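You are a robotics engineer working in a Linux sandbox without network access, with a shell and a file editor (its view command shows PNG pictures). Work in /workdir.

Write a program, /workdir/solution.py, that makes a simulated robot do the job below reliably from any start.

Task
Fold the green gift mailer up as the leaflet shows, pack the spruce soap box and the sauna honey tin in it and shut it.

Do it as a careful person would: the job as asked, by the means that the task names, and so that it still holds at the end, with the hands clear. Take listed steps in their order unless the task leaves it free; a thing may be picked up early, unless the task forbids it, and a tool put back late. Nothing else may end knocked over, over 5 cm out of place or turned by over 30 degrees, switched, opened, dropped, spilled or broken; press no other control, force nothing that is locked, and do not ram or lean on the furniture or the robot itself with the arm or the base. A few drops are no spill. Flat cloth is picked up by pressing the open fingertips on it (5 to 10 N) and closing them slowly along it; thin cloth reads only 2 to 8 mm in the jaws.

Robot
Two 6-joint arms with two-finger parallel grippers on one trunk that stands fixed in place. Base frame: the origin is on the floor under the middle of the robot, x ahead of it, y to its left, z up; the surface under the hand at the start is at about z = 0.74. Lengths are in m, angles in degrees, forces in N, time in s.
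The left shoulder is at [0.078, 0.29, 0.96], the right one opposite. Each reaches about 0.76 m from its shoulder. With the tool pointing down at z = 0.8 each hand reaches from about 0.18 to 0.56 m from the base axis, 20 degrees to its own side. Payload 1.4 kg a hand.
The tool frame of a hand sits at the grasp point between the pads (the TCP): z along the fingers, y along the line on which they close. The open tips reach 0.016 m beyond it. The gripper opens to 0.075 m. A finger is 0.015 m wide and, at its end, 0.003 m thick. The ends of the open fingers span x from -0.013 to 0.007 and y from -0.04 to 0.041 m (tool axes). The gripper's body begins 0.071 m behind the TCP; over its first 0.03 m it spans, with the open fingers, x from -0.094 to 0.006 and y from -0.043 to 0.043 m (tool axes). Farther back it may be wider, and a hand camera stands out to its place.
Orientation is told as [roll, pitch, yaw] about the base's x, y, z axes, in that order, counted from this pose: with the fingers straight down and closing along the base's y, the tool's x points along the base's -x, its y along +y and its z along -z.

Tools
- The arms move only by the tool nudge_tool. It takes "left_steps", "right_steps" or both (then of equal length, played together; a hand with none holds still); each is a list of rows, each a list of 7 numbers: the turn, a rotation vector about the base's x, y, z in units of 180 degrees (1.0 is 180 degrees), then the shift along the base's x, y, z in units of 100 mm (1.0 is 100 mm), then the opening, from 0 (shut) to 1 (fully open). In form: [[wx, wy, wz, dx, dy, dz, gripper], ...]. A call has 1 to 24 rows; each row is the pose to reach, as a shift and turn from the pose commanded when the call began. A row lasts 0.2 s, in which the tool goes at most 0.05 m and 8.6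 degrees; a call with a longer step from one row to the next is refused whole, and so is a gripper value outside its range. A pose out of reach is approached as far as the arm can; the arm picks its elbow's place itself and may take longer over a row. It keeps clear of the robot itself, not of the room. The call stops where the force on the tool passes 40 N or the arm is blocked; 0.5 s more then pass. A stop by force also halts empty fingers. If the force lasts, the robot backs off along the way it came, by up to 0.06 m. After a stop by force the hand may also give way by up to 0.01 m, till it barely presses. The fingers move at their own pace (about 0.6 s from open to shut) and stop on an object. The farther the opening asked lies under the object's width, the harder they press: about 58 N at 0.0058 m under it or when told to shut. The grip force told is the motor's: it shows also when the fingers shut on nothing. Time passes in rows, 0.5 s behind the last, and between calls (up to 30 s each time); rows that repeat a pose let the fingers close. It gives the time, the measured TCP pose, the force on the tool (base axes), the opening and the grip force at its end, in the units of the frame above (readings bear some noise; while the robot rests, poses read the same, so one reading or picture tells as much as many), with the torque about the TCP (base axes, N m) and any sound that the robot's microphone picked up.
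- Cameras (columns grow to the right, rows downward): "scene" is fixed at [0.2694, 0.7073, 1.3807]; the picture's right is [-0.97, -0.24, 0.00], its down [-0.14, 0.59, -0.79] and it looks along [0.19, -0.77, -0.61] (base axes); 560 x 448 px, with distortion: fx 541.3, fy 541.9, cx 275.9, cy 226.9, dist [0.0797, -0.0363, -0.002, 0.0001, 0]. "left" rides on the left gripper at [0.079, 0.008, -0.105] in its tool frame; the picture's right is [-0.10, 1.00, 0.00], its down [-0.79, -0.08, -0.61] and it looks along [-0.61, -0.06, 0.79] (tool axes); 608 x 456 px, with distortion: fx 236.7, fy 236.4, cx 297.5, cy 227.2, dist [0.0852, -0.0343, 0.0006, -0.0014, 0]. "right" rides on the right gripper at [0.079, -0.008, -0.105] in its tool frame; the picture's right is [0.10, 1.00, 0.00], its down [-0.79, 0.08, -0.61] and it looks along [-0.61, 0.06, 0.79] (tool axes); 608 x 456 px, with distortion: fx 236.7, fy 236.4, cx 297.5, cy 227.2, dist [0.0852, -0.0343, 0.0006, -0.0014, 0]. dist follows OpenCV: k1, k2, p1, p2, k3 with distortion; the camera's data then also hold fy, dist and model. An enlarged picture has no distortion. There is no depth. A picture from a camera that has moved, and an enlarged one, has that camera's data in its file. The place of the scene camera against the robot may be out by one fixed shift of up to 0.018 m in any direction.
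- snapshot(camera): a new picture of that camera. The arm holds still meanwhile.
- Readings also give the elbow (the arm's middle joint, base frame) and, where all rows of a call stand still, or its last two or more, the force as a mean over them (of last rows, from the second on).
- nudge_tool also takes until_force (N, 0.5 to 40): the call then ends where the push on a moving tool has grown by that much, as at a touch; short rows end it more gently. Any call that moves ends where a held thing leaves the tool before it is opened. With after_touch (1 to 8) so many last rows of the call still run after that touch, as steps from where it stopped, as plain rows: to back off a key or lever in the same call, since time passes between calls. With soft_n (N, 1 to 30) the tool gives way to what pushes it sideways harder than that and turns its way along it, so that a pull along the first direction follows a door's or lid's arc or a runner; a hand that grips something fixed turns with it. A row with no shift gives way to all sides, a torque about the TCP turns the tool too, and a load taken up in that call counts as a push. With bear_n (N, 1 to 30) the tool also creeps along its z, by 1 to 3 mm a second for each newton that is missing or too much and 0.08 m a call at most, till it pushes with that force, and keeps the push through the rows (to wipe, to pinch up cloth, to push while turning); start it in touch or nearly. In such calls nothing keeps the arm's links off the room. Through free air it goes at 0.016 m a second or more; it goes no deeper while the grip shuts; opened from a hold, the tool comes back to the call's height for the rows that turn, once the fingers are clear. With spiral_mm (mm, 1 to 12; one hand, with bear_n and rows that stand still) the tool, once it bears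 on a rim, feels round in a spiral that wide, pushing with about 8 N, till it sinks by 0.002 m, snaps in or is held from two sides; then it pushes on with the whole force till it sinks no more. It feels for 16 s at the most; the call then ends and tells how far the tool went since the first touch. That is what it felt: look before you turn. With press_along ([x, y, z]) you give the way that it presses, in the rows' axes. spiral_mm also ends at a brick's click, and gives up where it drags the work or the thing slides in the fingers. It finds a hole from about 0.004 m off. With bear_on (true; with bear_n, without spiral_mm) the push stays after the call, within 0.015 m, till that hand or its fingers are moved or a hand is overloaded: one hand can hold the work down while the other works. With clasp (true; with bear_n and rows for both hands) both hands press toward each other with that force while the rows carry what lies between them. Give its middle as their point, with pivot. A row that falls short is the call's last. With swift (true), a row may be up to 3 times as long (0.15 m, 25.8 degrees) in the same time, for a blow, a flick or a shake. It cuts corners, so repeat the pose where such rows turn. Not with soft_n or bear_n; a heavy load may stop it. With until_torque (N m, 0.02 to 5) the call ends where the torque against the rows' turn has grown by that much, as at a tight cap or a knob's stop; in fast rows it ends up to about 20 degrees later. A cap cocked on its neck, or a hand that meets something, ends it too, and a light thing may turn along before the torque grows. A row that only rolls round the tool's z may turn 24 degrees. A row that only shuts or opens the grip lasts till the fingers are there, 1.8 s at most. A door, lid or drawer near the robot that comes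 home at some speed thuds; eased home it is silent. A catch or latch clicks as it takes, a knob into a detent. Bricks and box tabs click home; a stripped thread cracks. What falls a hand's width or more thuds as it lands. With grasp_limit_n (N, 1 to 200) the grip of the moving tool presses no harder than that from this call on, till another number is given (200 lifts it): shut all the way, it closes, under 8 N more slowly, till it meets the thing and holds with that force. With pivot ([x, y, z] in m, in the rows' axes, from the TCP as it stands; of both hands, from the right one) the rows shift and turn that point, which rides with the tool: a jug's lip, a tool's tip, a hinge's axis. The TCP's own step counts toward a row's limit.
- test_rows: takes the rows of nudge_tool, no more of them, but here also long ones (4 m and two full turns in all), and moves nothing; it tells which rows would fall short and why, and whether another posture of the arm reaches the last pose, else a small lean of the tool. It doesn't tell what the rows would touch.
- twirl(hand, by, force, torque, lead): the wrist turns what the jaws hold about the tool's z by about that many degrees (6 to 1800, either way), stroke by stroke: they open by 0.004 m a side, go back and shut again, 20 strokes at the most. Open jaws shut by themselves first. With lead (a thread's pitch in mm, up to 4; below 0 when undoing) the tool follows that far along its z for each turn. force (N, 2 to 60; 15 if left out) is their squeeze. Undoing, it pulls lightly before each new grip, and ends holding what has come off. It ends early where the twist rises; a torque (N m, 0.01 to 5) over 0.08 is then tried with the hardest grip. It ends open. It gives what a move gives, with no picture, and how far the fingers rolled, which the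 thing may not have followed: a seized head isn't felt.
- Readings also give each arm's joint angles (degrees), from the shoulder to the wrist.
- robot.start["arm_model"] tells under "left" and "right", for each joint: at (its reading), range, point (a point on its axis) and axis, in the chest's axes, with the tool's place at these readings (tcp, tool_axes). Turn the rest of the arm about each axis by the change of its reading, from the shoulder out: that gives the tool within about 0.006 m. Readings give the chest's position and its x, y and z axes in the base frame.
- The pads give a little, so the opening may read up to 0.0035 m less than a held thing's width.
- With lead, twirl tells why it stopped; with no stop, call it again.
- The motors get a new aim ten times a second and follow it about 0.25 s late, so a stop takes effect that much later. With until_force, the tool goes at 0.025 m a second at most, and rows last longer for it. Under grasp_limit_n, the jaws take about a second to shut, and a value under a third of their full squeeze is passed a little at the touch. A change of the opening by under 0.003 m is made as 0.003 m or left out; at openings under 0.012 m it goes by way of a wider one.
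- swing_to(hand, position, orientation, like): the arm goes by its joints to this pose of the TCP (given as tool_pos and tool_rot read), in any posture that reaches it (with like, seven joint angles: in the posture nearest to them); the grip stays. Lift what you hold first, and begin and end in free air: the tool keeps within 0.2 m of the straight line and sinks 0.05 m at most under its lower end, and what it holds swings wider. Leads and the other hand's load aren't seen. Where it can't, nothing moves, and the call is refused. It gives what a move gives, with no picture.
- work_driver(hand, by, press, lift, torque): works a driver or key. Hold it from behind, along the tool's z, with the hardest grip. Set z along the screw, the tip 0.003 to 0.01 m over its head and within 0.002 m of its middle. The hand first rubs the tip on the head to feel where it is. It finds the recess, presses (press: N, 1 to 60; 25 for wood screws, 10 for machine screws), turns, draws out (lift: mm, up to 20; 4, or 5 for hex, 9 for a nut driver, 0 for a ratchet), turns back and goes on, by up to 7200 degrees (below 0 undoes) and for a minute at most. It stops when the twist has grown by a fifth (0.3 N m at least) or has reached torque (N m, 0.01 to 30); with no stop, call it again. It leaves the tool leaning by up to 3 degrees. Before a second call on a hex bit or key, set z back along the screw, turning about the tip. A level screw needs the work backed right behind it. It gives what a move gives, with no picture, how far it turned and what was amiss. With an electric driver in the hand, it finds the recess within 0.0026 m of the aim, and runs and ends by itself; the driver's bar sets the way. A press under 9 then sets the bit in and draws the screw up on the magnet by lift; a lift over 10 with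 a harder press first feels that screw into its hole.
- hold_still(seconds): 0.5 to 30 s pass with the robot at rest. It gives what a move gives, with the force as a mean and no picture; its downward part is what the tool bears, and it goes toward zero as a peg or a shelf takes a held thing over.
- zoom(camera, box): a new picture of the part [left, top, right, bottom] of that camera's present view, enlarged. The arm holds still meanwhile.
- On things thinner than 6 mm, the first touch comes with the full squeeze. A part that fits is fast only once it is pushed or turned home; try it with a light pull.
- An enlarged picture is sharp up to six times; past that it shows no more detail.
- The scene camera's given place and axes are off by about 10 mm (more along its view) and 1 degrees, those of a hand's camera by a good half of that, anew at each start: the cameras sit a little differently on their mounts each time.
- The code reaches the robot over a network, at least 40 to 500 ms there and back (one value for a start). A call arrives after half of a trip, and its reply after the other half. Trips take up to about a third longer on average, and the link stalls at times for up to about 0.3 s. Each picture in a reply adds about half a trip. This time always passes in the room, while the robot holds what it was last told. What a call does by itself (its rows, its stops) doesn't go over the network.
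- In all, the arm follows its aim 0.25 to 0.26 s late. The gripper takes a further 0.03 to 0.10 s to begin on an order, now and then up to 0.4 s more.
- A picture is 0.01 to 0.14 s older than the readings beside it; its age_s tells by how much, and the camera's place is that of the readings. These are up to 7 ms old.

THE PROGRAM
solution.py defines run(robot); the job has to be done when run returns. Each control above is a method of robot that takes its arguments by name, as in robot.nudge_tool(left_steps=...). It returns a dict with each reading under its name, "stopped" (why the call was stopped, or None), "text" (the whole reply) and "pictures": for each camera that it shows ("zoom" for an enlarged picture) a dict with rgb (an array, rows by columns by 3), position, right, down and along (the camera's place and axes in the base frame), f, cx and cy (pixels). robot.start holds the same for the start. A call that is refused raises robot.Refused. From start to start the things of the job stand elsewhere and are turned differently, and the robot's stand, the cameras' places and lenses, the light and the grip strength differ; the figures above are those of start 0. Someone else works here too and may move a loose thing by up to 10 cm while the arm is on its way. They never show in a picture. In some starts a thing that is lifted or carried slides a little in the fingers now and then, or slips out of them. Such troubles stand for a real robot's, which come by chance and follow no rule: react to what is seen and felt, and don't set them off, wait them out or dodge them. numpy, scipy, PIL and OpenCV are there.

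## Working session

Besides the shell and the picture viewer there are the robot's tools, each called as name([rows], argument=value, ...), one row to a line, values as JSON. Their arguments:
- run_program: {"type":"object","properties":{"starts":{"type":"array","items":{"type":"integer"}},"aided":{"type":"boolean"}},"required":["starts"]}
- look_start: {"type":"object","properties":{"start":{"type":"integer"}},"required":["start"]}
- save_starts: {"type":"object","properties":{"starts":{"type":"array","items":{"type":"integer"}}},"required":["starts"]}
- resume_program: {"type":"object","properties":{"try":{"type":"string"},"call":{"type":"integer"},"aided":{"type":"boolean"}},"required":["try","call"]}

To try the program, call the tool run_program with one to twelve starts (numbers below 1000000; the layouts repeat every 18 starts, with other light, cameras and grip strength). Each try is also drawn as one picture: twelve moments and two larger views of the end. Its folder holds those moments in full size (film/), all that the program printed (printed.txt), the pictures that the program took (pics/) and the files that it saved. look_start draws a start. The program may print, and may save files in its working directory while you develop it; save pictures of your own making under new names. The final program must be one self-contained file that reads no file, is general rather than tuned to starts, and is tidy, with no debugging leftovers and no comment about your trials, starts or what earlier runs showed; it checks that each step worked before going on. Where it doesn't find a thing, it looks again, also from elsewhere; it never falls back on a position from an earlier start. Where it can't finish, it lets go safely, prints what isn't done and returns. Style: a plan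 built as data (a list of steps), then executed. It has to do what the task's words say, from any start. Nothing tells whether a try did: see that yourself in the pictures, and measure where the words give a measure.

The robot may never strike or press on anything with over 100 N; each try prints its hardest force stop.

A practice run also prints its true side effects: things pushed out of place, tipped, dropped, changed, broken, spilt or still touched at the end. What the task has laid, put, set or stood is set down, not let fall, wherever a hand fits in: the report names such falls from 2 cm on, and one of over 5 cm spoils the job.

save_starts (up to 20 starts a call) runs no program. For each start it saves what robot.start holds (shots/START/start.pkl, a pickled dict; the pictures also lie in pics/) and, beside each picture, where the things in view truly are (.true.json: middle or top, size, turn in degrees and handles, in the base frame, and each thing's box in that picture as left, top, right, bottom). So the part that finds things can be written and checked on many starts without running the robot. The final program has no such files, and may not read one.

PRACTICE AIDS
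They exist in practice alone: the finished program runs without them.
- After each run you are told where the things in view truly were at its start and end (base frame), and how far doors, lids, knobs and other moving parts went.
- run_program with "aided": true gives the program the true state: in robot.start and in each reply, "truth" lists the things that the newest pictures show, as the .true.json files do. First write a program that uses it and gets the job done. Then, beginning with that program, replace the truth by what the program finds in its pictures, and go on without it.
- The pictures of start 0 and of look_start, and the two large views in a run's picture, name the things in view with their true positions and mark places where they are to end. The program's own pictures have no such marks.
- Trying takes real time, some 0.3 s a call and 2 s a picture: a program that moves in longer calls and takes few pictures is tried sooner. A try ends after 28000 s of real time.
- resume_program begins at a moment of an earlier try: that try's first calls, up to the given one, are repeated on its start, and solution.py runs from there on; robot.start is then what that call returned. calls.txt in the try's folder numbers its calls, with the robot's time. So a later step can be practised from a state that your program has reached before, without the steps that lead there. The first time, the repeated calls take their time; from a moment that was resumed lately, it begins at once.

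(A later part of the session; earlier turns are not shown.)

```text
truly, parts that move: green gift mailer front wall turns from 90 (shut) to 0 (open) degrees: 0 at the start, 0 to 162.7 on the way, 89.4 at the end; green gift mailer left inner wall turns from 90 (shut) to 0 (open) degrees: 0 at the start, 0 to 111.1 on the way, 86.4 at the end; green gift mailer left front ear turns from 90 (shut) to 0 (open) degrees: -0 at the start, -74 to 171.8 on the way, 89.5 at the end; green gift mailer left wall top turns from 90 (shut) to 0 (open) degrees: 0 at the start, -0.2 to 98.7 on the way, 92.9 at the end; green gift mailer right front ear turns from 90 (shut) to 0 (open) degrees: -0 at the start, -74 to 169.1 on the way, 89.5 at the end; green gift mailer right outer wall turns from 90 (shut) to 0 (open) degrees: -0 at the start, -0 to 90.5 on the way, 89.5 at the end; green gift mailer left outer wall turns from 90 (shut) to 0 (open) degrees: -0 at the start, -0.1 to 90.6 on the way, 89.6 at the end; green gift mailer back wall turns from 90 (shut) to 0 (open) degrees: -0 at the start, -0 to 163 on the way, 91 at the end
Trouble in the step "pack the sauna honey tin": the sauna honey tin has left the jaws.
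The mailer is folded, packed and shut.

start 86: the program ran to its end; ended at 568 s after 405 calls; force stops 0; side effects: none; picture: runs/105_start86/film.png
truly, at the start (base frame, m): green gift mailer middle [0.301, -0.071, 0.741], turned -77.0 degrees; spruce soap box middle [0.384, 0.279, 0.753], turned -129.0 degrees; green gift mailer inside top [0.305, -0.07, 0.743], turned -77.0 degrees; sauna honey tin middle [0.452, 0.216, 0.753], turned -139.0 degrees; green gift mailer front wall middle [0.219, -0.09, 0.741], turned to -0.0 degrees (shut 90.0, open 0.0); green gift mailer left front ear middle [0.196, 0.016, 0.741], turned to -0.0 degrees (shut 90.0, open 0.0); green gift mailer left outer wall middle [0.274, 0.045, 0.741], turned to -0.0 degrees (shut 90.0, open 0.0); green gift mailer back wall middle [0.383, -0.052, 0.741], turned to -0.0 degrees (shut 90.0, open 0.0); green gift mailer right front ear middle [0.244, -0.196, 0.741], turned to -0.0 degrees (shut 90.0, open 0.0); small order tray middle [0.417, 0.248, 0.745], turned -133.0 degrees; green gift mailer right outer wall middle [0.327, -0.187, 0.741], turned to -0.0 degrees (shut 90.0, open 0.0); green gift mailer left wall top middle [0.267, 0.078, 0.741], turned to 0.0 degrees (shut 90.0, open 0.0); green gift mailer left back ear middle [0.358, 0.053, 0.741], turned to 0.0 degrees (shut 90.0, open 0.0); green gift mailer left inner wall middle [0.26, 0.11, 0.741], turned to 0.0 degrees (shut 90.0, open 0.0); green gift mailer right wall top middle [0.335, -0.22, 0.741], turned to 0.0 degrees (shut 90.0, open 0.0); green gift mailer right back ear middle [0.406, -0.159, 0.741], turned to 0.0 degrees (shut 90.0, open 0.0)
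truly, at the end (base frame, m): green gift mailer middle [0.395, -0.07, 0.741], turned -98.0 degrees; spruce soap box middle [0.398, -0.107, 0.752], turned 170.0 degrees; green gift mailer inside top [0.399, -0.071, 0.743], turned -98.0 degrees; sauna honey tin middle [0.398, -0.039, 0.752], turned -135.0 degrees; green gift mailer right wall top middle [0.384, -0.155, 0.803], turned to 88.3 degrees (shut 90.0, open 0.0); green gift mailer right outer wall middle [0.383, -0.158, 0.772], turned to 89.5 degrees (shut 90.0, open 0.0); green gift mailer right lid wing middle [0.386, -0.146, 0.778], turned to 91.3 degrees (shut 90.0, open 0.0); green gift mailer right inner wall middle [0.384, -0.151, 0.773], turned to 91.0 degrees (shut 90.0, open 0.0); green gift mailer left wall top middle [0.407, 0.014, 0.802], turned to 92.8 degrees (shut 90.0, open 0.0); green gift mailer lid middle [0.396, -0.07, 0.8], turned to 91.5 degrees (shut 90.0, open 0.0); small order tray middle [0.417, 0.248, 0.745], turned -133.0 degrees; green gift mailer left outer wall middle [0.407, 0.018, 0.772], turned to 89.6 degrees (shut 90.0, open 0.0); green gift mailer left inner wall middle [0.406, 0.01, 0.772], turned to 86.5 degrees (shut 90.0, open 0.0); green gift mailer left lid wing middle [0.407, 0.005, 0.778], turned to 92.1 degrees (shut 90.0, open 0.0); green gift mailer tuck flap middle [0.344, -0.063, 0.771], turned to 88.1 degrees (shut 90.0, open 0.0); green gift mailer front wall middle [0.341, -0.063, 0.772], turned to 89.3 degrees (shut 90.0, open 0.0)
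truly, parts that move: green gift mailer front wall turns from 90 (shut) to 0 (open) degrees: -0 at the start, -0 to 158.8 on the way, 89.3 at the end; green gift mailer left front ear turns from 90 (shut) to 0 (open) degrees: -0 at the start, -57.1 to 169.3 on the way, 89.5 at the end; green gift mailer left outer wall turns from 90 (shut) to 0 (open) degrees: -0 at the start, -0.1 to 90.4 on the way, 89.6 at the end; green gift mailer back wall turns from 90 (shut) to 0 (open) degrees: -0 at the start, -0 to 159 on the way, 91.1 at the end; green gift mailer right front ear turns from 90 (shut) to 0 (open) degrees: -0 at the start, -57.1 to 167.8 on the way, 89.5 at the end; green gift mailer right outer wall turns from 90 (shut) to 0 (open) degrees: -0 at the start, -0 to 90.5 on the way, 89.5 at the end; green gift mailer left wall top turns from 90 (shut) to 0 (open) degrees: 0 at the start, -0.3 to 98.4 on the way, 92.8 at the end; green gift mailer left back ear turns from 90 (shut) to 0 (open) degrees: 0 at the start, -59.3 to 167.4 on the way, 89.5 at the end
The mailer is folded, packed and shut.

start 87: the program ran to its end; ended at 612 s after 433 calls; force stops 0; side effects: none; picture: runs/105_start87/film.png
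truly, at the start (base frame, m): green gift mailer middle [0.429, -0.151, 0.741], turned -126.0 degrees; spruce soap box middle [0.507, 0.226, 0.753], turned 101.0 degrees; green gift mailer inside top [0.432, -0.154, 0.743], turned -126.0 degrees; sauna honey tin middle [0.415, 0.214, 0.753], turned 91.0 degrees; water jug middle [0.485, 0.72, 0.912], turned -70.0 degrees; green gift mailer right inner wall middle [0.321, -0.303, 0.741], turned to 0.0 degrees (shut 90.0, open 0.0); green gift mailer right wall top middle [0.34, -0.276, 0.741], turned to 0.0 degrees (shut 90.0, open 0.0); green gift mailer right outer wall middle [0.36, -0.248, 0.741], turned to -0.0 degrees (shut 90.0, open 0.0); green gift mailer right back ear middle [0.434, -0.288, 0.741], turned to 0.0 degrees (shut 90.0, open 0.0); green gift mailer right front ear middle [0.298, -0.192, 0.741], turned to -0.0 degrees (shut 90.0, open 0.0); green gift mailer right lid wing middle [0.508, -0.33, 0.741], turned to 0.0 degrees (shut 90.0, open 0.0); small order tray middle [0.462, 0.22, 0.745], turned 97.0 degrees; steamer switch middle [0.637, 0.808, 0.871], turned to -0.0 degrees (shut 0.0, open 16.0); green gift mailer back wall middle [0.498, -0.201, 0.741], turned to -0.0 degrees (shut 90.0, open 0.0); cleansing sponge middle [0.47, 0.93, 0.854]
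truly, at the end (base frame, m): green gift mailer middle [0.409, -0.061, 0.741], turned -98.0 degrees; spruce soap box middle [0.415, -0.096, 0.752], turned 171.0 degrees; green gift mailer inside top [0.413, -0.061, 0.743], turned -98.0 degrees; sauna honey tin middle [0.416, -0.026, 0.752], turned 95.0 degrees; green gift mailer right wall top middle [0.397, -0.145, 0.803], turned to 85.4 degrees (shut 90.0, open 0.0); green gift mailer right outer wall middle [0.397, -0.149, 0.772], turned to 89.6 degrees (shut 90.0, open 0.0); green gift mailer right inner wall middle [0.398, -0.142, 0.773], turned to 93.9 degrees (shut 90.0, open 0.0); small order tray middle [0.462, 0.22, 0.745], turned 97.0 degrees; green gift mailer lid middle [0.409, -0.061, 0.8], turned to 91.5 degrees (shut 90.0, open 0.0); green gift mailer left wall top middle [0.42, 0.024, 0.803], turned to 85.8 degrees (shut 90.0, open 0.0); green gift mailer left outer wall middle [0.421, 0.027, 0.772], turned to 89.6 degrees (shut 90.0, open 0.0); green gift mailer tuck flap middle [0.358, -0.054, 0.771], turned to 88.1 degrees (shut 90.0, open 0.0); green gift mailer front wall middle [0.355, -0.054, 0.772], turned to 89.3 degrees (shut 90.0, open 0.0); green gift mailer left inner wall middle [0.42, 0.02, 0.773], turned to 93.5 degrees (shut 90.0, open 0.0); green gift mailer left lid wing middle [0.42, 0.014, 0.778], turned to 92.7 degrees (shut 90.0, open 0.0); green gift mailer back wall middle [0.462, -0.068, 0.772], turned to 91.1 degrees (shut 90.0, open 0.0)
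truly, parts that move: green gift mailer right inner wall turns from 90 (shut) to 0 (open) degrees: 0 at the start, 0 to 109.2 on the way, 93.9 at the end; green gift mailer right wall top turns from 90 (shut) to 0 (open) degrees: 0 at the start, -0.2 to 99.5 on the way, 85.4 at the end; green gift mailer right outer wall turns from 90 (shut) to 0 (open) degrees: -0 at the start, -0 to 90.5 on the way, 89.6 at the end; green gift mailer right back ear turns from 90 (shut) to 0 (open) degrees: 0 at the start, -48 to 166.5 on the way, 89.5 at the end; green gift mailer right front ear turns from 90 (shut) to 0 (open) degrees: -0 at the start, -50.6 to 168.8 on the way, 89.5 at the end; green gift mailer right lid wing turns from 90 (shut) to 0 (open) degrees: 0 at the start, 0 to 172 on the way, 90.2 at the end; steamer switch turns from 0 (shut) to 16 (open) degrees: -0 at the start, -0 to -0 on the way, -0 at the end; green gift mailer back wall turns from 90 (shut) to 0 (open) degrees: -0 at the start, -0 to 155.8 on the way, 91.1 at the end
Trouble in the step "shut the lid": the lid has not stayed shut.
The mailer is folded, packed and shut.

start 88: the program ran to its end; ended at 675 s after 421 calls; force stops 0; side effects: none; picture: runs/105_start88/film.png
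truly, at the start (base frame, m): green gift mailer middle [0.284, -0.105, 0.741], turned -79.0 degrees; spruce soap box middle [0.294, 0.262, 0.753], turned -99.0 degrees; green gift mailer inside top [0.287, -0.104, 0.743], turned -79.0 degrees; sauna honey tin middle [0.385, 0.24, 0.753], turned -109.0 degrees; small order tray middle [0.338, 0.252, 0.745], turned -103.0 degrees; green gift mailer left inner wall middle [0.248, 0.078, 0.741], turned to 0.0 degrees (shut 90.0, open 0.0); green gift mailer back wall middle [0.367, -0.089, 0.741], turned to -0.0 degrees (shut 90.0, open 0.0); green gift mailer front wall middle [0.201, -0.121, 0.741], turned to 0.0 degrees (shut 90.0, open 0.0); green gift mailer left outer wall middle [0.261, 0.012, 0.741], turned to -0.0 degrees (shut 90.0, open 0.0); green gift mailer left back ear middle [0.344, 0.018, 0.741], turned to 0.0 degrees (shut 90.0, open 0.0); green gift mailer left front ear middle [0.181, -0.014, 0.741], turned to -0.0 degrees (shut 90.0, open 0.0); green gift mailer left wall top middle [0.254, 0.045, 0.741], turned to 0.0 degrees (shut 90.0, open 0.0); green gift mailer right outer wall middle [0.306, -0.222, 0.741], turned to -0.0 degrees (shut 90.0, open 0.0); green gift mailer right back ear middle [0.386, -0.196, 0.741], turned to 0.0 degrees (shut 90.0, open 0.0); green gift mailer left lid wing middle [0.429, 0.025, 0.741], turned to 0.0 degrees (shut 90.0, open 0.0); green gift mailer right front ear middle [0.223, -0.228, 0.741], turned to -0.0 degrees (shut 90.0, open 0.0)
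truly, at the end (base frame, m): green gift mailer middle [0.426, -0.05, 0.741], turned -96.0 degrees; spruce soap box middle [0.434, -0.085, 0.752], turned -8.0 degrees; green gift mailer inside top [0.43, -0.05, 0.743], turned -96.0 degrees; sauna honey tin middle [0.428, -0.015, 0.752], turned -105.0 degrees; green gift mailer right wall top middle [0.417, -0.135, 0.803], turned to 90.0 degrees (shut 90.0, open 0.0); green gift mailer right outer wall middle [0.417, -0.138, 0.772], turned to 89.5 degrees (shut 90.0, open 0.0); green gift mailer right lid wing middle [0.419, -0.126, 0.778], turned to 92.1 degrees (shut 90.0, open 0.0); green gift mailer right inner wall middle [0.417, -0.131, 0.773], turned to 89.3 degrees (shut 90.0, open 0.0); green gift mailer lid middle [0.426, -0.05, 0.8], turned to 91.5 degrees (shut 90.0, open 0.0); green gift mailer left wall top middle [0.435, 0.035, 0.802], turned to 91.0 degrees (shut 90.0, open 0.0); small order tray middle [0.338, 0.252, 0.745], turned -103.0 degrees; green gift mailer left outer wall middle [0.435, 0.038, 0.772], turned to 89.5 degrees (shut 90.0, open 0.0); green gift mailer tuck flap middle [0.375, -0.045, 0.771], turned to 88.1 degrees (shut 90.0, open 0.0); green gift mailer front wall middle [0.372, -0.044, 0.772], turned to 89.4 degrees (shut 90.0, open 0.0); green gift mailer left inner wall middle [0.434, 0.031, 0.772], turned to 88.4 degrees (shut 90.0, open 0.0); green gift mailer left lid wing middle [0.435, 0.025, 0.778], turned to 93.5 degrees (shut 90.0, open 0.0)
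truly, parts that move: green gift mailer left inner wall turns from 90 (shut) to 0 (open) degrees: 0 at the start, 0 to 111.6 on the way, 88.4 at the end; green gift mailer back wall turns from 90 (shut) to 0 (open) degrees: -0 at the start, -0 to 159.2 on the way, 91 at the end; green gift mailer front wall turns from 90 (shut) to 0 (open) degrees: 0 at the start, 0 to 161.6 on the way, 89.4 at the end; green gift mailer left outer wall turns from 90 (shut) to 0 (open) degrees: -0 at the start, -0 to 90.5 on the way, 89.5 at the end; green gift mailer left back ear turns from 90 (shut) to 0 (open) degrees: 0 at the start, -60 to 165.6 on the way, 89.5 at the end; green gift mailer left front ear turns from 90 (shut) to 0 (open) degrees: -0 at the start, -66.4 to 171 on the way, 89.5 at the end; green gift mailer left wall top turns from 90 (shut) to 0 (open) degrees: 0 at the start, -0.2 to 99.4 on the way, 91 at the end; green gift mailer right outer wall turns from 90 (shut) to 0 (open) degrees: -0 at the start, -0 to 90.5 on the way, 89.5 at the end
The mailer is folded, packed and shut.

start 89: the program ran to its end; ended at 658 s after 513 calls; force stops 0; side effects: none; picture: runs/105_start89/film.png
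truly, at the start (base frame, m): green gift mailer middle [0.384, -0.171, 0.741], turned -88.0 degrees; spruce soap box middle [0.391, 0.143, 0.753], turned -112.0 degrees; green gift mailer inside top [0.388, -0.171, 0.743], turned -88.0 degrees; sauna honey tin middle [0.474, 0.103, 0.753], turned -122.0 degrees; green gift mailer front wall middle [0.3, -0.174, 0.741], turned to 0.0 degrees (shut 90.0, open 0.0); green gift mailer right front ear middle [0.304, -0.283, 0.741], turned to -0.0 degrees (shut 90.0, open 0.0); green gift mailer right outer wall middle [0.388, -0.29, 0.741], turned to -0.0 degrees (shut 90.0, open 0.0); small order tray middle [0.431, 0.124, 0.745], turned -116.0 degrees; green gift mailer left inner wall middle [0.377, 0.015, 0.741], turned to 0.0 degrees (shut 90.0, open 0.0); green gift mailer right wall top middle [0.389, -0.324, 0.741], turned to 0.0 degrees (shut 90.0, open 0.0); green gift mailer back wall middle [0.468, -0.168, 0.741], turned to -0.0 degrees (shut 90.0, open 0.0); green gift mailer left wall top middle [0.378, -0.018, 0.741], turned to 0.0 degrees (shut 90.0, open 0.0); green gift mailer left front ear middle [0.297, -0.065, 0.741], turned to -0.0 degrees (shut 90.0, open 0.0); green gift mailer right back ear middle [0.471, -0.277, 0.741], turned to 0.0 degrees (shut 90.0, open 0.0); green gift mailer right inner wall middle [0.39, -0.357, 0.741], turned to 0.0 degrees (shut 90.0, open 0.0); green gift mailer left outer wall middle [0.379, -0.052, 0.741], turned to -0.0 degrees (shut 90.0, open 0.0)
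truly, at the end (base frame, m): green gift mailer middle [0.398, -0.212, 0.741], turned -102.0 degrees; spruce soap box middle [0.391, 0.143, 0.753], turned -112.0 degrees; green gift mailer inside top [0.402, -0.213, 0.743], turned -102.0 degrees; sauna honey tin middle [0.474, 0.103, 0.753], turned -122.0 degrees; green gift mailer left wall top middle [0.425, -0.089, 0.793], turned to 30.0 degrees (shut 90.0, open 0.0); green gift mailer left inner wall middle [0.419, -0.115, 0.808], turned to 74.1 degrees (shut 90.0, open 0.0); green gift mailer left lid wing middle [0.474, -0.127, 0.855], turned to -1.3 degrees (shut 90.0, open 0.0); green gift mailer right inner wall middle [0.358, -0.394, 0.742], turned to 0.1 degrees (shut 90.0, open 0.0); green gift mailer right lid wing middle [0.431, -0.321, 0.855], turned to 0.0 degrees (shut 90.0, open 0.0); green gift mailer right wall top middle [0.365, -0.361, 0.742], turned to -0.2 degrees (shut 90.0, open 0.0); green gift mailer left outer wall middle [0.42, -0.107, 0.766], turned to 52.0 degrees (shut 90.0, open 0.0); small order tray middle [0.431, 0.124, 0.745], turned -116.0 degrees; green gift mailer left front ear middle [0.384, -0.121, 0.772], turned to 86.9 degrees (shut 90.0, open 0.0); green gift mailer right outer wall middle [0.372, -0.328, 0.742], turned to 0.4 degrees (shut 90.0, open 0.0); green gift mailer right front ear middle [0.347, -0.29, 0.772], turned to 84.7 degrees (shut 90.0, open 0.0); green gift mailer left back ear middle [0.448, -0.133, 0.772], turned to 83.1 degrees (shut 90.0, open 0.0)
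truly, parts that move: green gift mailer front wall turns from 90 (shut) to 0 (open) degrees: 0 at the start, 0 to 153.2 on the way, 85.7 at the end; green gift mailer right front ear turns from 90 (shut) to 0 (open) degrees: -0 at the start, -37.4 to 165.8 on the way, 84.7 at the end; green gift mailer right outer wall turns from 90 (shut) to 0 (open) degrees: -0 at the start, -0 to 2.4 on the way, 0.4 at the end; green gift mailer left inner wall turns from 90 (shut) to 0 (open) degrees: 0 at the start, 0 to 123.3 on the way, 74.1 at the end; green gift mailer right wall top turns from 90 (shut) to 0 (open) degrees: 0 at the start, -0.3 to 0.7 on the way, -0.2 at the end; green gift mailer back wall turns from 90 (shut) to 0 (open) degrees: -0 at the start, -0 to 158.9 on the way, 85.3 at the end; green gift mailer left wall top turns from 90 (shut) to 0 (open) degrees: 0 at the start, -0.3 to 72 on the way, 30 at the end; green gift mailer left front ear turns from 90 (shut) to 0 (open) degrees: -0 at the start, -37.4 to 168.8 on the way, 86.9 at the end
Trouble in the step "roll the left side over its ears": the left tabs have not clicked home.
Trouble in the step "roll the left side over its ears": the left tabs have not clicked home.
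Trouble in the step "roll the left side over its ears": the left tabs have not clicked home.
Trouble in the step "roll the left side over its ears": the left tabs have not clicked home.
Trouble in the step "roll the left side over its ears": the left tabs have not clicked home.
Trouble in the step "roll the left side over its ears": the left tabs have not clicked home.
Not done: roll the left side over its ears; choose a place for packing; roll the right side over its ears; pack the spruce soap box; pack the sauna honey tin; choose a place for shutting the lid; fold the right wing of the lid; fold the left wing of the lid; fold the tuck flap; shut the lid.

start 95: the program ran to its end; ended at 628 s after 440 calls; force stops 0; side effects: none; picture: runs/105_start95/film.png
truly, at the start (base frame, m): green gift mailer middle [0.277, -0.071, 0.741], turned -64.0 degrees; spruce soap box middle [0.414, 0.25, 0.753], turned 34.0 degrees; green gift mailer inside top [0.28, -0.069, 0.743], turned -64.0 degrees; sauna honey tin middle [0.367, 0.331, 0.753], turned 24.0 degrees; small order tray middle [0.391, 0.289, 0.745], turned 30.0 degrees; green gift mailer left lid wing middle [0.385, 0.091, 0.741], turned to 0.0 degrees (shut 90.0, open 0.0); green gift mailer left back ear middle [0.305, 0.063, 0.741], turned to 0.0 degrees (shut 90.0, open 0.0); green gift mailer left inner wall middle [0.196, 0.097, 0.741], turned to 0.0 degrees (shut 90.0, open 0.0); green gift mailer right inner wall middle [0.357, -0.239, 0.741], turned to 0.0 degrees (shut 90.0, open 0.0); green gift mailer left wall top middle [0.211, 0.067, 0.741], turned to 0.0 degrees (shut 90.0, open 0.0); green gift mailer right wall top middle [0.343, -0.209, 0.741], turned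 to 0.0 degrees (shut 90.0, open 0.0); green gift mailer right front ear middle [0.249, -0.205, 0.741], turned to -0.0 degrees (shut 90.0, open 0.0); green gift mailer left outer wall middle [0.225, 0.037, 0.741], turned to -0.0 degrees (shut 90.0, open 0.0); green gift mailer right outer wall middle [0.328, -0.178, 0.741], turned to -0.0 degrees (shut 90.0, open 0.0); green gift mailer lid middle [0.428, 0.002, 0.741], turned to -0.0 degrees (shut 90.0, open 0.0); green gift mailer tuck flap middle [0.499, 0.036, 0.741], turned to -0.0 degrees (shut 90.0, open 0.0)
truly, at the end (base frame, m): green gift mailer middle [0.375, -0.058, 0.741], turned -101.0 degrees; spruce soap box middle [0.378, -0.098, 0.752], turned -13.0 degrees; green gift mailer inside top [0.378, -0.059, 0.743], turned -101.0 degrees; sauna honey tin middle [0.384, -0.026, 0.752], turned 7.0 degrees; green gift mailer right wall top middle [0.358, -0.142, 0.803], turned to 85.8 degrees (shut 90.0, open 0.0); green gift mailer right outer wall middle [0.357, -0.145, 0.772], turned to 89.6 degrees (shut 90.0, open 0.0); green gift mailer right lid wing middle [0.361, -0.134, 0.778], turned to 91.0 degrees (shut 90.0, open 0.0); green gift mailer right inner wall middle [0.359, -0.138, 0.773], turned to 93.5 degrees (shut 90.0, open 0.0); green gift mailer left wall top middle [0.391, 0.025, 0.802], turned to 92.9 degrees (shut 90.0, open 0.0); green gift mailer lid middle [0.375, -0.058, 0.8], turned to 91.5 degrees (shut 90.0, open 0.0); green gift mailer left outer wall middle [0.392, 0.028, 0.772], turned to 89.6 degrees (shut 90.0, open 0.0); green gift mailer tuck flap middle [0.324, -0.048, 0.771], turned to 88.1 degrees (shut 90.0, open 0.0); green gift mailer front wall middle [0.321, -0.048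, 0.772], turned to 89.4 degrees (shut 90.0, open 0.0); green gift mailer left inner wall middle [0.39, 0.021, 0.772], turned to 86.4 degrees (shut 90.0, open 0.0); green gift mailer left lid wing middle [0.39, 0.016, 0.778], turned to 92.7 degrees (shut 90.0, open 0.0); small order tray middle [0.391, 0.289, 0.745], turned 30.0 degrees
truly, parts that move: green gift mailer left lid wing turns from 90 (shut) to 0 (open) degrees: 0 at the start, -1.7 to 172 on the way, 92.7 at the end; green gift mailer left back ear turns from 90 (shut) to 0 (open) degrees: 0 at the start, -75 to 161.4 on the way, 89.5 at the end; green gift mailer left inner wall turns from 90 (shut) to 0 (open) degrees: 0 at the start, 0 to 111 on the way, 86.4 at the end; green gift mailer right inner wall turns from 90 (shut) to 0 (open) degrees: 0 at the start, 0 to 107.5 on the way, 93.5 at the end; green gift mailer left wall top turns from 90 (shut) to 0 (open) degrees: 0 at the start, -0.2 to 98.9 on the way, 92.9 at the end; green gift mailer right wall top turns from 90 (shut) to 0 (open) degrees: 0 at the start, -0.3 to 98.8 on the way, 85.8 at the end; green gift mailer right front ear turns from 90 (shut) to 0 (open) degrees: -0 at the start, -59.6 to 168.2 on the way, 89.5 at the end; green gift mailer left outer wall turns from 90 (shut) to 0 (open) degrees: -0 at the start, -0.1 to 90.5 on the way, 89.6 at the end
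The mailer is folded, packed and shut.

start 96: the program ran to its end; ended at 549 s after 415 calls; force stops 0; side effects: none; picture: runs/105_start96/film.png
truly, at the start (base frame, m): green gift mailer middle [0.256, -0.075, 0.741], turned -86.0 degrees; spruce soap box middle [0.312, 0.234, 0.753], turned 23.0 degrees; green gift mailer inside top [0.26, -0.075, 0.743], turned -86.0 degrees; sauna honey tin middle [0.282, 0.322, 0.753], turned 13.0 degrees; small order tray middle [0.297, 0.277, 0.745], turned 19.0 degrees; green gift mailer back wall middle [0.34, -0.069, 0.741], turned to -0.0 degrees (shut 90.0, open 0.0); green gift mailer front wall middle [0.172, -0.082, 0.741], turned to 0.0 degrees (shut 90.0, open 0.0); green gift mailer left outer wall middle [0.247, 0.043, 0.741], turned to -0.0 degrees (shut 90.0, open 0.0); green gift mailer right outer wall middle [0.265, -0.194, 0.741], turned to -0.0 degrees (shut 90.0, open 0.0); green gift mailer left back ear middle [0.33, 0.039, 0.741], turned to 0.0 degrees (shut 90.0, open 0.0); green gift mailer right back ear middle [0.347, -0.177, 0.741], turned to 0.0 degrees (shut 90.0, open 0.0); green gift mailer left front ear middle [0.164, 0.027, 0.741], turned to -0.0 degrees (shut 90.0, open 0.0); green gift mailer right front ear middle [0.181, -0.19, 0.741], turned to -0.0 degrees (shut 90.0, open 0.0); green gift mailer left wall top middle [0.244, 0.077, 0.741], turned to 0.0 degrees (shut 90.0, open 0.0); green gift mailer lid middle [0.423, -0.063, 0.741], turned to -0.0 degrees (shut 90.0, open 0.0); green gift mailer right wall top middle [0.267, -0.228, 0.741], turned to 0.0 degrees (shut 90.0, open 0.0)
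truly, at the end (base frame, m): green gift mailer middle [0.395, -0.067, 0.741], turned -99.0 degrees; spruce soap box middle [0.4, -0.104, 0.752], turned -8.0 degrees; green gift mailer inside top [0.399, -0.067, 0.743], turned -99.0 degrees; sauna honey tin middle [0.401, -0.034, 0.752], turned 67.0 degrees; green gift mailer right wall top middle [0.381, -0.151, 0.803], turned to 88.1 degrees (shut 90.0, open 0.0); green gift mailer right outer wall middle [0.381, -0.154, 0.772], turned to 89.5 degrees (shut 90.0, open 0.0); green gift mailer right lid wing middle [0.384, -0.142, 0.778], turned to 92.6 degrees (shut 90.0, open 0.0); green gift mailer right inner wall middle [0.382, -0.147, 0.773], turned to 91.2 degrees (shut 90.0, open 0.0); green gift mailer left wall top middle [0.408, 0.017, 0.802], turned to 92.5 degrees (shut 90.0, open 0.0); green gift mailer lid middle [0.395, -0.067, 0.8], turned to 91.5 degrees (shut 90.0, open 0.0); green gift mailer left outer wall middle [0.409, 0.021, 0.772], turned to 89.6 degrees (shut 90.0, open 0.0); green gift mailer left inner wall middle [0.408, 0.014, 0.772], turned to 86.8 degrees (shut 90.0, open 0.0); green gift mailer left lid wing middle [0.408, 0.008, 0.778], turned to 92.6 degrees (shut 90.0, open 0.0); green gift mailer tuck flap middle [0.344, -0.058, 0.771], turned to 88.1 degrees (shut 90.0, open 0.0); green gift mailer front wall middle [0.341, -0.058, 0.772], turned to 89.4 degrees (shut 90.0, open 0.0); green gift mailer back wall middle [0.448, -0.075, 0.772], turned to 91.0 degrees (shut 90.0, open 0.0)
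truly, parts that move: green gift mailer back wall turns from 90 (shut) to 0 (open) degrees: -0 at the start, -0 to 161 on the way, 91 at the end; green gift mailer front wall turns from 90 (shut) to 0 (open) degrees: 0 at the start, 0 to 156.2 on the way, 89.4 at the end; green gift mailer left outer wall turns from 90 (shut) to 0 (open) degrees: -0 at the start, -0.1 to 90.5 on the way, 89.6 at the end; green gift mailer right outer wall turns from 90 (shut) to 0 (open) degrees: -0 at the start, -0 to 90.4 on the way, 89.5 at the end; green gift mailer left back ear turns from 90 (shut) to 0 (open) degrees: 0 at the start, -65.8 to 164.1 on the way, 89.5 at the end; green gift mailer right back ear turns from 90 (shut) to 0 (open) degrees: 0 at the start, -65.8 to 169.3 on the way, 89.5 at the end; green gift mailer left front ear turns from 90 (shut) to 0 (open) degrees: -0 at the start, -46.9 to 166.8 on the way, 89.5 at the end; green gift mailer right front ear turns from 90 (shut) to 0 (open) degrees: -0 at the start, -46.9 to 168.2 on the way, 89.5 at the end
The mailer is folded, packed and shut.

start 97: the program ran to its end; ended at 720 s after 401 calls; force stops 0; side effects: none; picture: runs/105_start97/film.png
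truly, at the start (base frame, m): green gift mailer middle [0.251, -0.125, 0.741], turned -80.0 degrees; spruce soap box middle [0.311, 0.267, 0.753], turned -80.0 degrees; green gift mailer inside top [0.255, -0.125, 0.743], turned -80.0 degrees; sauna honey tin middle [0.403, 0.278, 0.753], turned -90.0 degrees; green gift mailer left outer wall middle [0.23, -0.008, 0.741], turned to -0.0 degrees (shut 90.0, open 0.0); green gift mailer left back ear middle [0.314, -0.004, 0.741], turned to 0.0 degrees (shut 90.0, open 0.0); green gift mailer back wall middle [0.334, -0.11, 0.741], turned to -0.0 degrees (shut 90.0, open 0.0); water jug middle [0.435, 0.77, 0.912], turned -70.0 degrees; green gift mailer left wall top middle [0.224, 0.025, 0.741], turned to 0.0 degrees (shut 90.0, open 0.0); green gift mailer left front ear middle [0.15, -0.033, 0.741], turned to -0.0 degrees (shut 90.0, open 0.0); green gift mailer front wall middle [0.168, -0.14, 0.741], turned to -0.0 degrees (shut 90.0, open 0.0); green gift mailer left inner wall middle [0.218, 0.058, 0.741], turned to 0.0 degrees (shut 90.0, open 0.0); green gift mailer left lid wing middle [0.399, 0.002, 0.741], turned to 0.0 degrees (shut 90.0, open 0.0); green gift mailer lid middle [0.416, -0.096, 0.741], turned to -0.0 degrees (shut 90.0, open 0.0); green gift mailer right back ear middle [0.352, -0.218, 0.741], turned to 0.0 degrees (shut 90.0, open 0.0); green gift mailer right outer wall middle [0.272, -0.243, 0.741], turned to -0.0 degrees (shut 90.0, open 0.0)
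truly, at the end (base frame, m): green gift mailer middle [0.389, -0.053, 0.741], turned -98.0 degrees; spruce soap box middle [0.394, -0.09, 0.752], turned -8.0 degrees; green gift mailer inside top [0.393, -0.053, 0.743], turned -98.0 degrees; sauna honey tin middle [0.395, -0.022, 0.752], turned -94.0 degrees; green gift mailer right wall top middle [0.377, -0.137, 0.802], turned to 92.7 degrees (shut 90.0, open 0.0); green gift mailer right outer wall middle [0.377, -0.141, 0.772], turned to 89.6 degrees (shut 90.0, open 0.0); green gift mailer right lid wing middle [0.38, -0.128, 0.778], turned to 94.1 degrees (shut 90.0, open 0.0); green gift mailer right inner wall middle [0.378, -0.134, 0.772], turned to 86.6 degrees (shut 90.0, open 0.0); green gift mailer lid middle [0.389, -0.053, 0.8], turned to 91.5 degrees (shut 90.0, open 0.0); green gift mailer left wall top middle [0.4, 0.032, 0.803], turned to 90.3 degrees (shut 90.0, open 0.0); small order tray middle [0.356, 0.272, 0.745], turned -84.0 degrees; green gift mailer tuck flap middle [0.338, -0.046, 0.771], turned to 88.1 degrees (shut 90.0, open 0.0); green gift mailer front wall middle [0.335, -0.046, 0.772], turned to 89.3 degrees (shut 90.0, open 0.0); green gift mailer left outer wall middle [0.4, 0.035, 0.772], turned to 89.5 degrees (shut 90.0, open 0.0); green gift mailer left inner wall middle [0.399, 0.028, 0.773], turned to 89.1 degrees (shut 90.0, open 0.0); green gift mailer left lid wing middle [0.4, 0.022, 0.778], turned to 92.0 degrees (shut 90.0, open 0.0)
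truly, parts that move: green gift mailer left outer wall turns from 90 (shut) to 0 (open) degrees: -0 at the start, -0.1 to 90.5 on the way, 89.5 at the end; green gift mailer left back ear turns from 90 (shut) to 0 (open) degrees: 0 at the start, -47.2 to 162.8 on the way, 89.5 at the end; green gift mailer back wall turns from 90 (shut) to 0 (open) degrees: -0 at the start, -0 to 155.2 on the way, 91.1 at the end; green gift mailer left wall top turns from 90 (shut) to 0 (open) degrees: 0 at the start, -0.2 to 99.3 on the way, 90.3 at the end; green gift mailer left front ear turns from 90 (shut) to 0 (open) degrees: -0 at the start, -72.7 to 170.2 on the way, 89.5 at the end; green gift mailer front wall turns from 90 (shut) to 0 (open) degrees: -0 at the start, -0 to 162.5 on the way, 89.3 at the end; green gift mailer left inner wall turns from 90 (shut) to 0 (open) degrees: 0 at the start, 0 to 110.8 on the way, 89.1 at the end; green gift mailer left lid wing turns from 90 (shut) to 0 (open) degrees: 0 at the start, -1.4 to 172 on the way, 92 at the end
The mailer is folded, packed and shut.

start 98: the program ran to its end; ended at 590 s after 408 calls; force stops 0; side effects: none; picture: runs/105_start98/film.png
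truly, at the start (base frame, m): green gift mailer middle [0.216, -0.218, 0.741], turned -102.0 degrees; spruce soap box middle [0.29, 0.154, 0.753], turned -40.0 degrees; green gift mailer inside top [0.22, -0.219, 0.743], turned -102.0 degrees; sauna honey tin middle [0.355, 0.221, 0.753], turned -50.0 degrees; green gift mailer back wall middle [0.299, -0.236, 0.741], turned to -0.0 degrees (shut 90.0, open 0.0); green gift mailer lid middle [0.38, -0.254, 0.741], turned to -0.0 degrees (shut 90.0, open 0.0); green gift mailer left inner wall middle [0.255, -0.036, 0.741], turned to 0.0 degrees (shut 90.0, open 0.0); green gift mailer left back ear middle [0.32, -0.13, 0.741], turned to 0.0 degrees (shut 90.0, open 0.0); green gift mailer left lid wing middle [0.401, -0.157, 0.741], turned to 0.0 degrees (shut 90.0, open 0.0); green gift mailer left wall top middle [0.248, -0.069, 0.741], turned to 0.0 degrees (shut 90.0, open 0.0); green gift mailer right back ear middle [0.274, -0.342, 0.741], turned to 0.0 degrees (shut 90.0, open 0.0); green gift mailer right lid wing middle [0.359, -0.351, 0.741], turned to 0.0 degrees (shut 90.0, open 0.0); green gift mailer tuck flap middle [0.457, -0.271, 0.741], turned to -0.0 degrees (shut 90.0, open 0.0); small order tray middle [0.322, 0.186, 0.745], turned -44.0 degrees; green gift mailer left outer wall middle [0.241, -0.102, 0.741], turned to -0.0 degrees (shut 90.0, open 0.0); green gift mailer right outer wall middle [0.191, -0.334, 0.741], turned to -0.0 degrees (shut 90.0, open 0.0)
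truly, at the end (base frame, m): green gift mailer middle [0.4, -0.063, 0.741], turned -98.0 degrees; spruce soap box middle [0.407, -0.1, 0.752], turned -7.0 degrees; green gift mailer inside top [0.404, -0.064, 0.743], turned -98.0 degrees; sauna honey tin middle [0.406, -0.027, 0.752], turned -43.0 degrees; green gift mailer right wall top middle [0.389, -0.148, 0.802], turned to 92.4 degrees (shut 90.0, open 0.0); green gift mailer right outer wall middle [0.389, -0.151, 0.772], turned to 89.6 degrees (shut 90.0, open 0.0); green gift mailer right lid wing middle [0.392, -0.139, 0.778], turned to 91.7 degrees (shut 90.0, open 0.0); green gift mailer right inner wall middle [0.39, -0.144, 0.772], turned to 86.9 degrees (shut 90.0, open 0.0); green gift mailer lid middle [0.401, -0.063, 0.8], turned to 91.5 degrees (shut 90.0, open 0.0); green gift mailer left wall top middle [0.412, 0.021, 0.803], turned to 90.0 degrees (shut 90.0, open 0.0); small order tray middle [0.322, 0.186, 0.745], turned -44.0 degrees; green gift mailer tuck flap middle [0.35, -0.056, 0.771], turned to 88.1 degrees (shut 90.0, open 0.0); green gift mailer front wall middle [0.347, -0.056, 0.772], turned to 89.4 degrees (shut 90.0, open 0.0); green gift mailer left outer wall middle [0.412, 0.025, 0.772], turned to 89.5 degrees (shut 90.0, open 0.0); green gift mailer left inner wall middle [0.411, 0.018, 0.773], turned to 89.3 degrees (shut 90.0, open 0.0); green gift mailer left lid wing middle [0.412, 0.013, 0.778], turned to 90.4 degrees (shut 90.0, open 0.0)
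truly, parts that move: green gift mailer back wall turns from 90 (shut) to 0 (open) degrees: -0 at the start, -0 to 156.3 on the way, 91 at the end; green gift mailer lid turns from 90 (shut) to 0 (open) degrees: -0 at the start, -9.7 to 91.5 on the way, 91.5 at the end; green gift mailer left inner wall turns from 90 (shut) to 0 (open) degrees: 0 at the start, 0 to 111.4 on the way, 89.3 at the end; green gift mailer left back ear turns from 90 (shut) to 0 (open) degrees: 0 at the start, -48.7 to 160.9 on the way, 89.5 at the end; green gift mailer left lid wing turns from 90 (shut) to 0 (open) degrees: 0 at the start, -1.7 to 172 on the way, 90.4 at the end; green gift mailer left wall top turns from 90 (shut) to 0 (open) degrees: 0 at the start, -0.3 to 97.8 on the way, 90 at the end; green gift mailer right back ear turns from 90 (shut) to 0 (open) degrees: 0 at the start, -48.7 to 166.1 on the way, 89.5 at the end; green gift mailer right lid wing turns from 90 (shut) to 0 (open) degrees: 0 at the start, 0 to 172 on the way, 91.7 at the end
The mailer is folded, packed and shut.

start 99: the program ran to its end; ended at 619 s after 399 calls; force stops 0; side effects: none; picture: runs/105_start99/film.png
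truly, at the start (base frame, m): green gift mailer middle [0.376, -0.231, 0.741], turned -76.0 degrees; spruce soap box middle [0.473, 0.122, 0.753], turned -99.0 degrees; green gift mailer inside top [0.38, -0.23, 0.743], turned -76.0 degrees; sauna honey tin middle [0.563, 0.101, 0.753], turned -109.0 degrees; green gift mailer right outer wall middle [0.404, -0.346, 0.741], turned to -0.0 degrees (shut 90.0, open 0.0); green gift mailer right front ear middle [0.321, -0.356, 0.741], turned to -0.0 degrees (shut 90.0, open 0.0); green gift mailer right wall top middle [0.412, -0.379, 0.741], turned to 0.0 degrees (shut 90.0, open 0.0); green gift mailer front wall middle [0.294, -0.251, 0.741], turned to 0.0 degrees (shut 90.0, open 0.0); green gift mailer right back ear middle [0.482, -0.317, 0.741], turned to 0.0 degrees (shut 90.0, open 0.0); green gift mailer back wall middle [0.458, -0.211, 0.741], turned to -0.0 degrees (shut 90.0, open 0.0); green gift mailer right inner wall middle [0.42, -0.412, 0.741], turned to 0.0 degrees (shut 90.0, open 0.0); green gift mailer right lid wing middle [0.562, -0.288, 0.741], turned to 0.0 degrees (shut 90.0, open 0.0); green gift mailer left outer wall middle [0.348, -0.115, 0.741], turned to -0.0 degrees (shut 90.0, open 0.0); green gift mailer lid middle [0.539, -0.191, 0.741], turned to -0.0 degrees (shut 90.0, open 0.0); green gift mailer left front ear middle [0.269, -0.145, 0.741], turned to -0.0 degrees (shut 90.0, open 0.0); green gift mailer left back ear middle [0.431, -0.106, 0.741], turned to 0.0 degrees (shut 90.0, open 0.0)
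truly, at the end (base frame, m): green gift mailer middle [0.389, -0.065, 0.741], turned -98.0 degrees; spruce soap box middle [0.396, -0.099, 0.752], turned -9.0 degrees; green gift mailer inside top [0.393, -0.066, 0.743], turned -98.0 degrees; sauna honey tin middle [0.395, -0.031, 0.752], turned -97.0 degrees; green gift mailer right wall top middle [0.378, -0.15, 0.803], turned to 87.9 degrees (shut 90.0, open 0.0); green gift mailer right outer wall middle [0.377, -0.153, 0.772], turned to 89.5 degrees (shut 90.0, open 0.0); green gift mailer right lid wing middle [0.38, -0.141, 0.778], turned to 93.6 degrees (shut 90.0, open 0.0); green gift mailer right inner wall middle [0.378, -0.146, 0.773], turned to 91.4 degrees (shut 90.0, open 0.0); green gift mailer left wall top middle [0.4, 0.019, 0.803], turned to 85.6 degrees (shut 90.0, open 0.0); green gift mailer lid middle [0.389, -0.066, 0.8], turned to 91.5 degrees (shut 90.0, open 0.0); green gift mailer left outer wall middle [0.4, 0.022, 0.772], turned to 89.6 degrees (shut 90.0, open 0.0); green gift mailer left inner wall middle [0.399, 0.015, 0.773], turned to 93.8 degrees (shut 90.0, open 0.0); green gift mailer left lid wing middle [0.4, 0.01, 0.778], turned to 90.7 degrees (shut 90.0, open 0.0); green gift mailer tuck flap middle [0.338, -0.059, 0.771], turned to 88.1 degrees (shut 90.0, open 0.0); green gift mailer front wall middle [0.335, -0.058, 0.772], turned to 89.4 degrees (shut 90.0, open 0.0); green gift mailer back wall middle [0.442, -0.072, 0.772], turned to 91.0 degrees (shut 90.0, open 0.0)
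truly, parts that move: green gift mailer right outer wall turns from 90 (shut) to 0 (open) degrees: -0 at the start, -0 to 90.5 on the way, 89.5 at the end; green gift mailer right front ear turns from 90 (shut) to 0 (open) degrees: -0 at the start, -62.6 to 165.3 on the way, 89.5 at the end; green gift mailer right wall top turns from 90 (shut) to 0 (open) degrees: 0 at the start, -0.2 to 100.1 on the way, 87.9 at the end; green gift mailer front wall turns from 90 (shut) to 0 (open) degrees: 0 at the start, 0 to 160.7 on the way, 89.4 at the end; green gift mailer right back ear turns from 90 (shut) to 0 (open) degrees: 0 at the start, -63.3 to 169.2 on the way, 89.5 at the end; green gift mailer back wall turns from 90 (shut) to 0 (open) degrees: -0 at the start, -0 to 160.2 on the way, 91 at the end; green gift mailer right inner wall turns from 90 (shut) to 0 (open) degrees: 0 at the start, -0.1 to 108.6 on the way, 91.4 at the end; green gift mailer right lid wing turns from 90 (shut) to 0 (open) degrees: 0 at the start, 0 to 172 on the way, 93.6 at the end
The mailer is folded, packed and shut.
```

```bash
cd /workdir; md5sum solution.py dev/final_105.py; ls runs | tail -15; wc -l dev/src/*.py; cat dev/go.sh; cat dev/res.sh; cat dev/lg.sh
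```

```text
c14cd368f6d7ce7a1841a41384eea429  solution.py
c14cd368f6d7ce7a1841a41384eea429  dev/final_105.py
104_start80
104_start81
104_start82
105_start83
105_start84
105_start85
105_start86
105_start87
105_start88
105_start89
105_start95
105_start96
105_start97
105_start98
105_start99
  228 dev/src/a_geo.py
  160 dev/src/b_rig.py
  145 dev/src/c_see.py
  164 dev/src/d_track.py
  101 dev/src/e_things.py
  169 dev/src/f_hands.py
  648 dev/src/g_job.py
   52 dev/src/h_plan.py
 1667 total
# sh go.sh [python lines]  -> dev build ; sh final.sh -> final build
cd /workdir/dev; { cat src/?_*.py x0.py; for l in "$@"; do echo "$l"; done; } > ../solution.py; python3 -m py_compile ../solution.py
# sh res.sh rundir stage [call] : append checkpoint to solution.py; plan goes on at stage+1
python3 - "$@" <<'P'
import sys,base64,re,pickle
d='/workdir/runs/'+sys.argv[1]; n=int(sys.argv[3] if len(sys.argv)>3 else re.search(rf'== ckpt {sys.argv[2]} call (\d+)',open(d+'/log.txt').read())[1])
f=open(d+'/states.pkl','rb'); S={}
try:
    while 1: k,v=pickle.load(f); S[k]=v
except EOFError: pass
open('/workdir/solution.py','a').write(f"\nCK=({sys.argv[2]!r},{n},{base64.b64encode(pickle.dumps(S[n]))!r})\n"); print(sys.argv[1],'call',n)
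P
# sh lg.sh run from to : log lines
sed -n "$2,$3p" /workdir/runs/$1/log.txt | grep -v -E "${4:-(let_go|travel|withdraw|release|take_front).* \|$}" | sed -E 's/<[a-z_]+//; s/ \|$//; s/\/0\.[0-2]( |$)/ /' | cut -c1-200
```

```bash
cd /workdir; cat runs/105_start89/printed.txt | head -60; ls runs/105_start89; ls runs/105_start89/pics | wc -l; tail -5 runs/105_start89/calls.txt
```

```text
Trouble in the step "roll the left side over its ears": the left tabs have not clicked home.
Trouble in the step "roll the left side over its ears": the left tabs have not clicked home.
Trouble in the step "roll the left side over its ears": the left tabs have not clicked home.
Trouble in the step "roll the left side over its ears": the left tabs have not clicked home.
Trouble in the step "roll the left side over its ears": the left tabs have not clicked home.
Trouble in the step "roll the left side over its ears": the left tabs have not clicked home.
Not done: roll the left side over its ears; choose a place for packing; roll the right side over its ears; pack the spruce soap box; pack the sauna honey tin; choose a place for shutting the lid; fold the right wing of the lid; fold the left wing of the lid; fold the tuck flap; shut the lid.
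calls.txt
film
film.png
pics
printed.txt
solution.py
96
509 651.3 s nudge_tool
510 653.9 s nudge_tool
511 654.7 s nudge_tool
512 656.9 s nudge_tool
513 657.6 s nudge_tool
```

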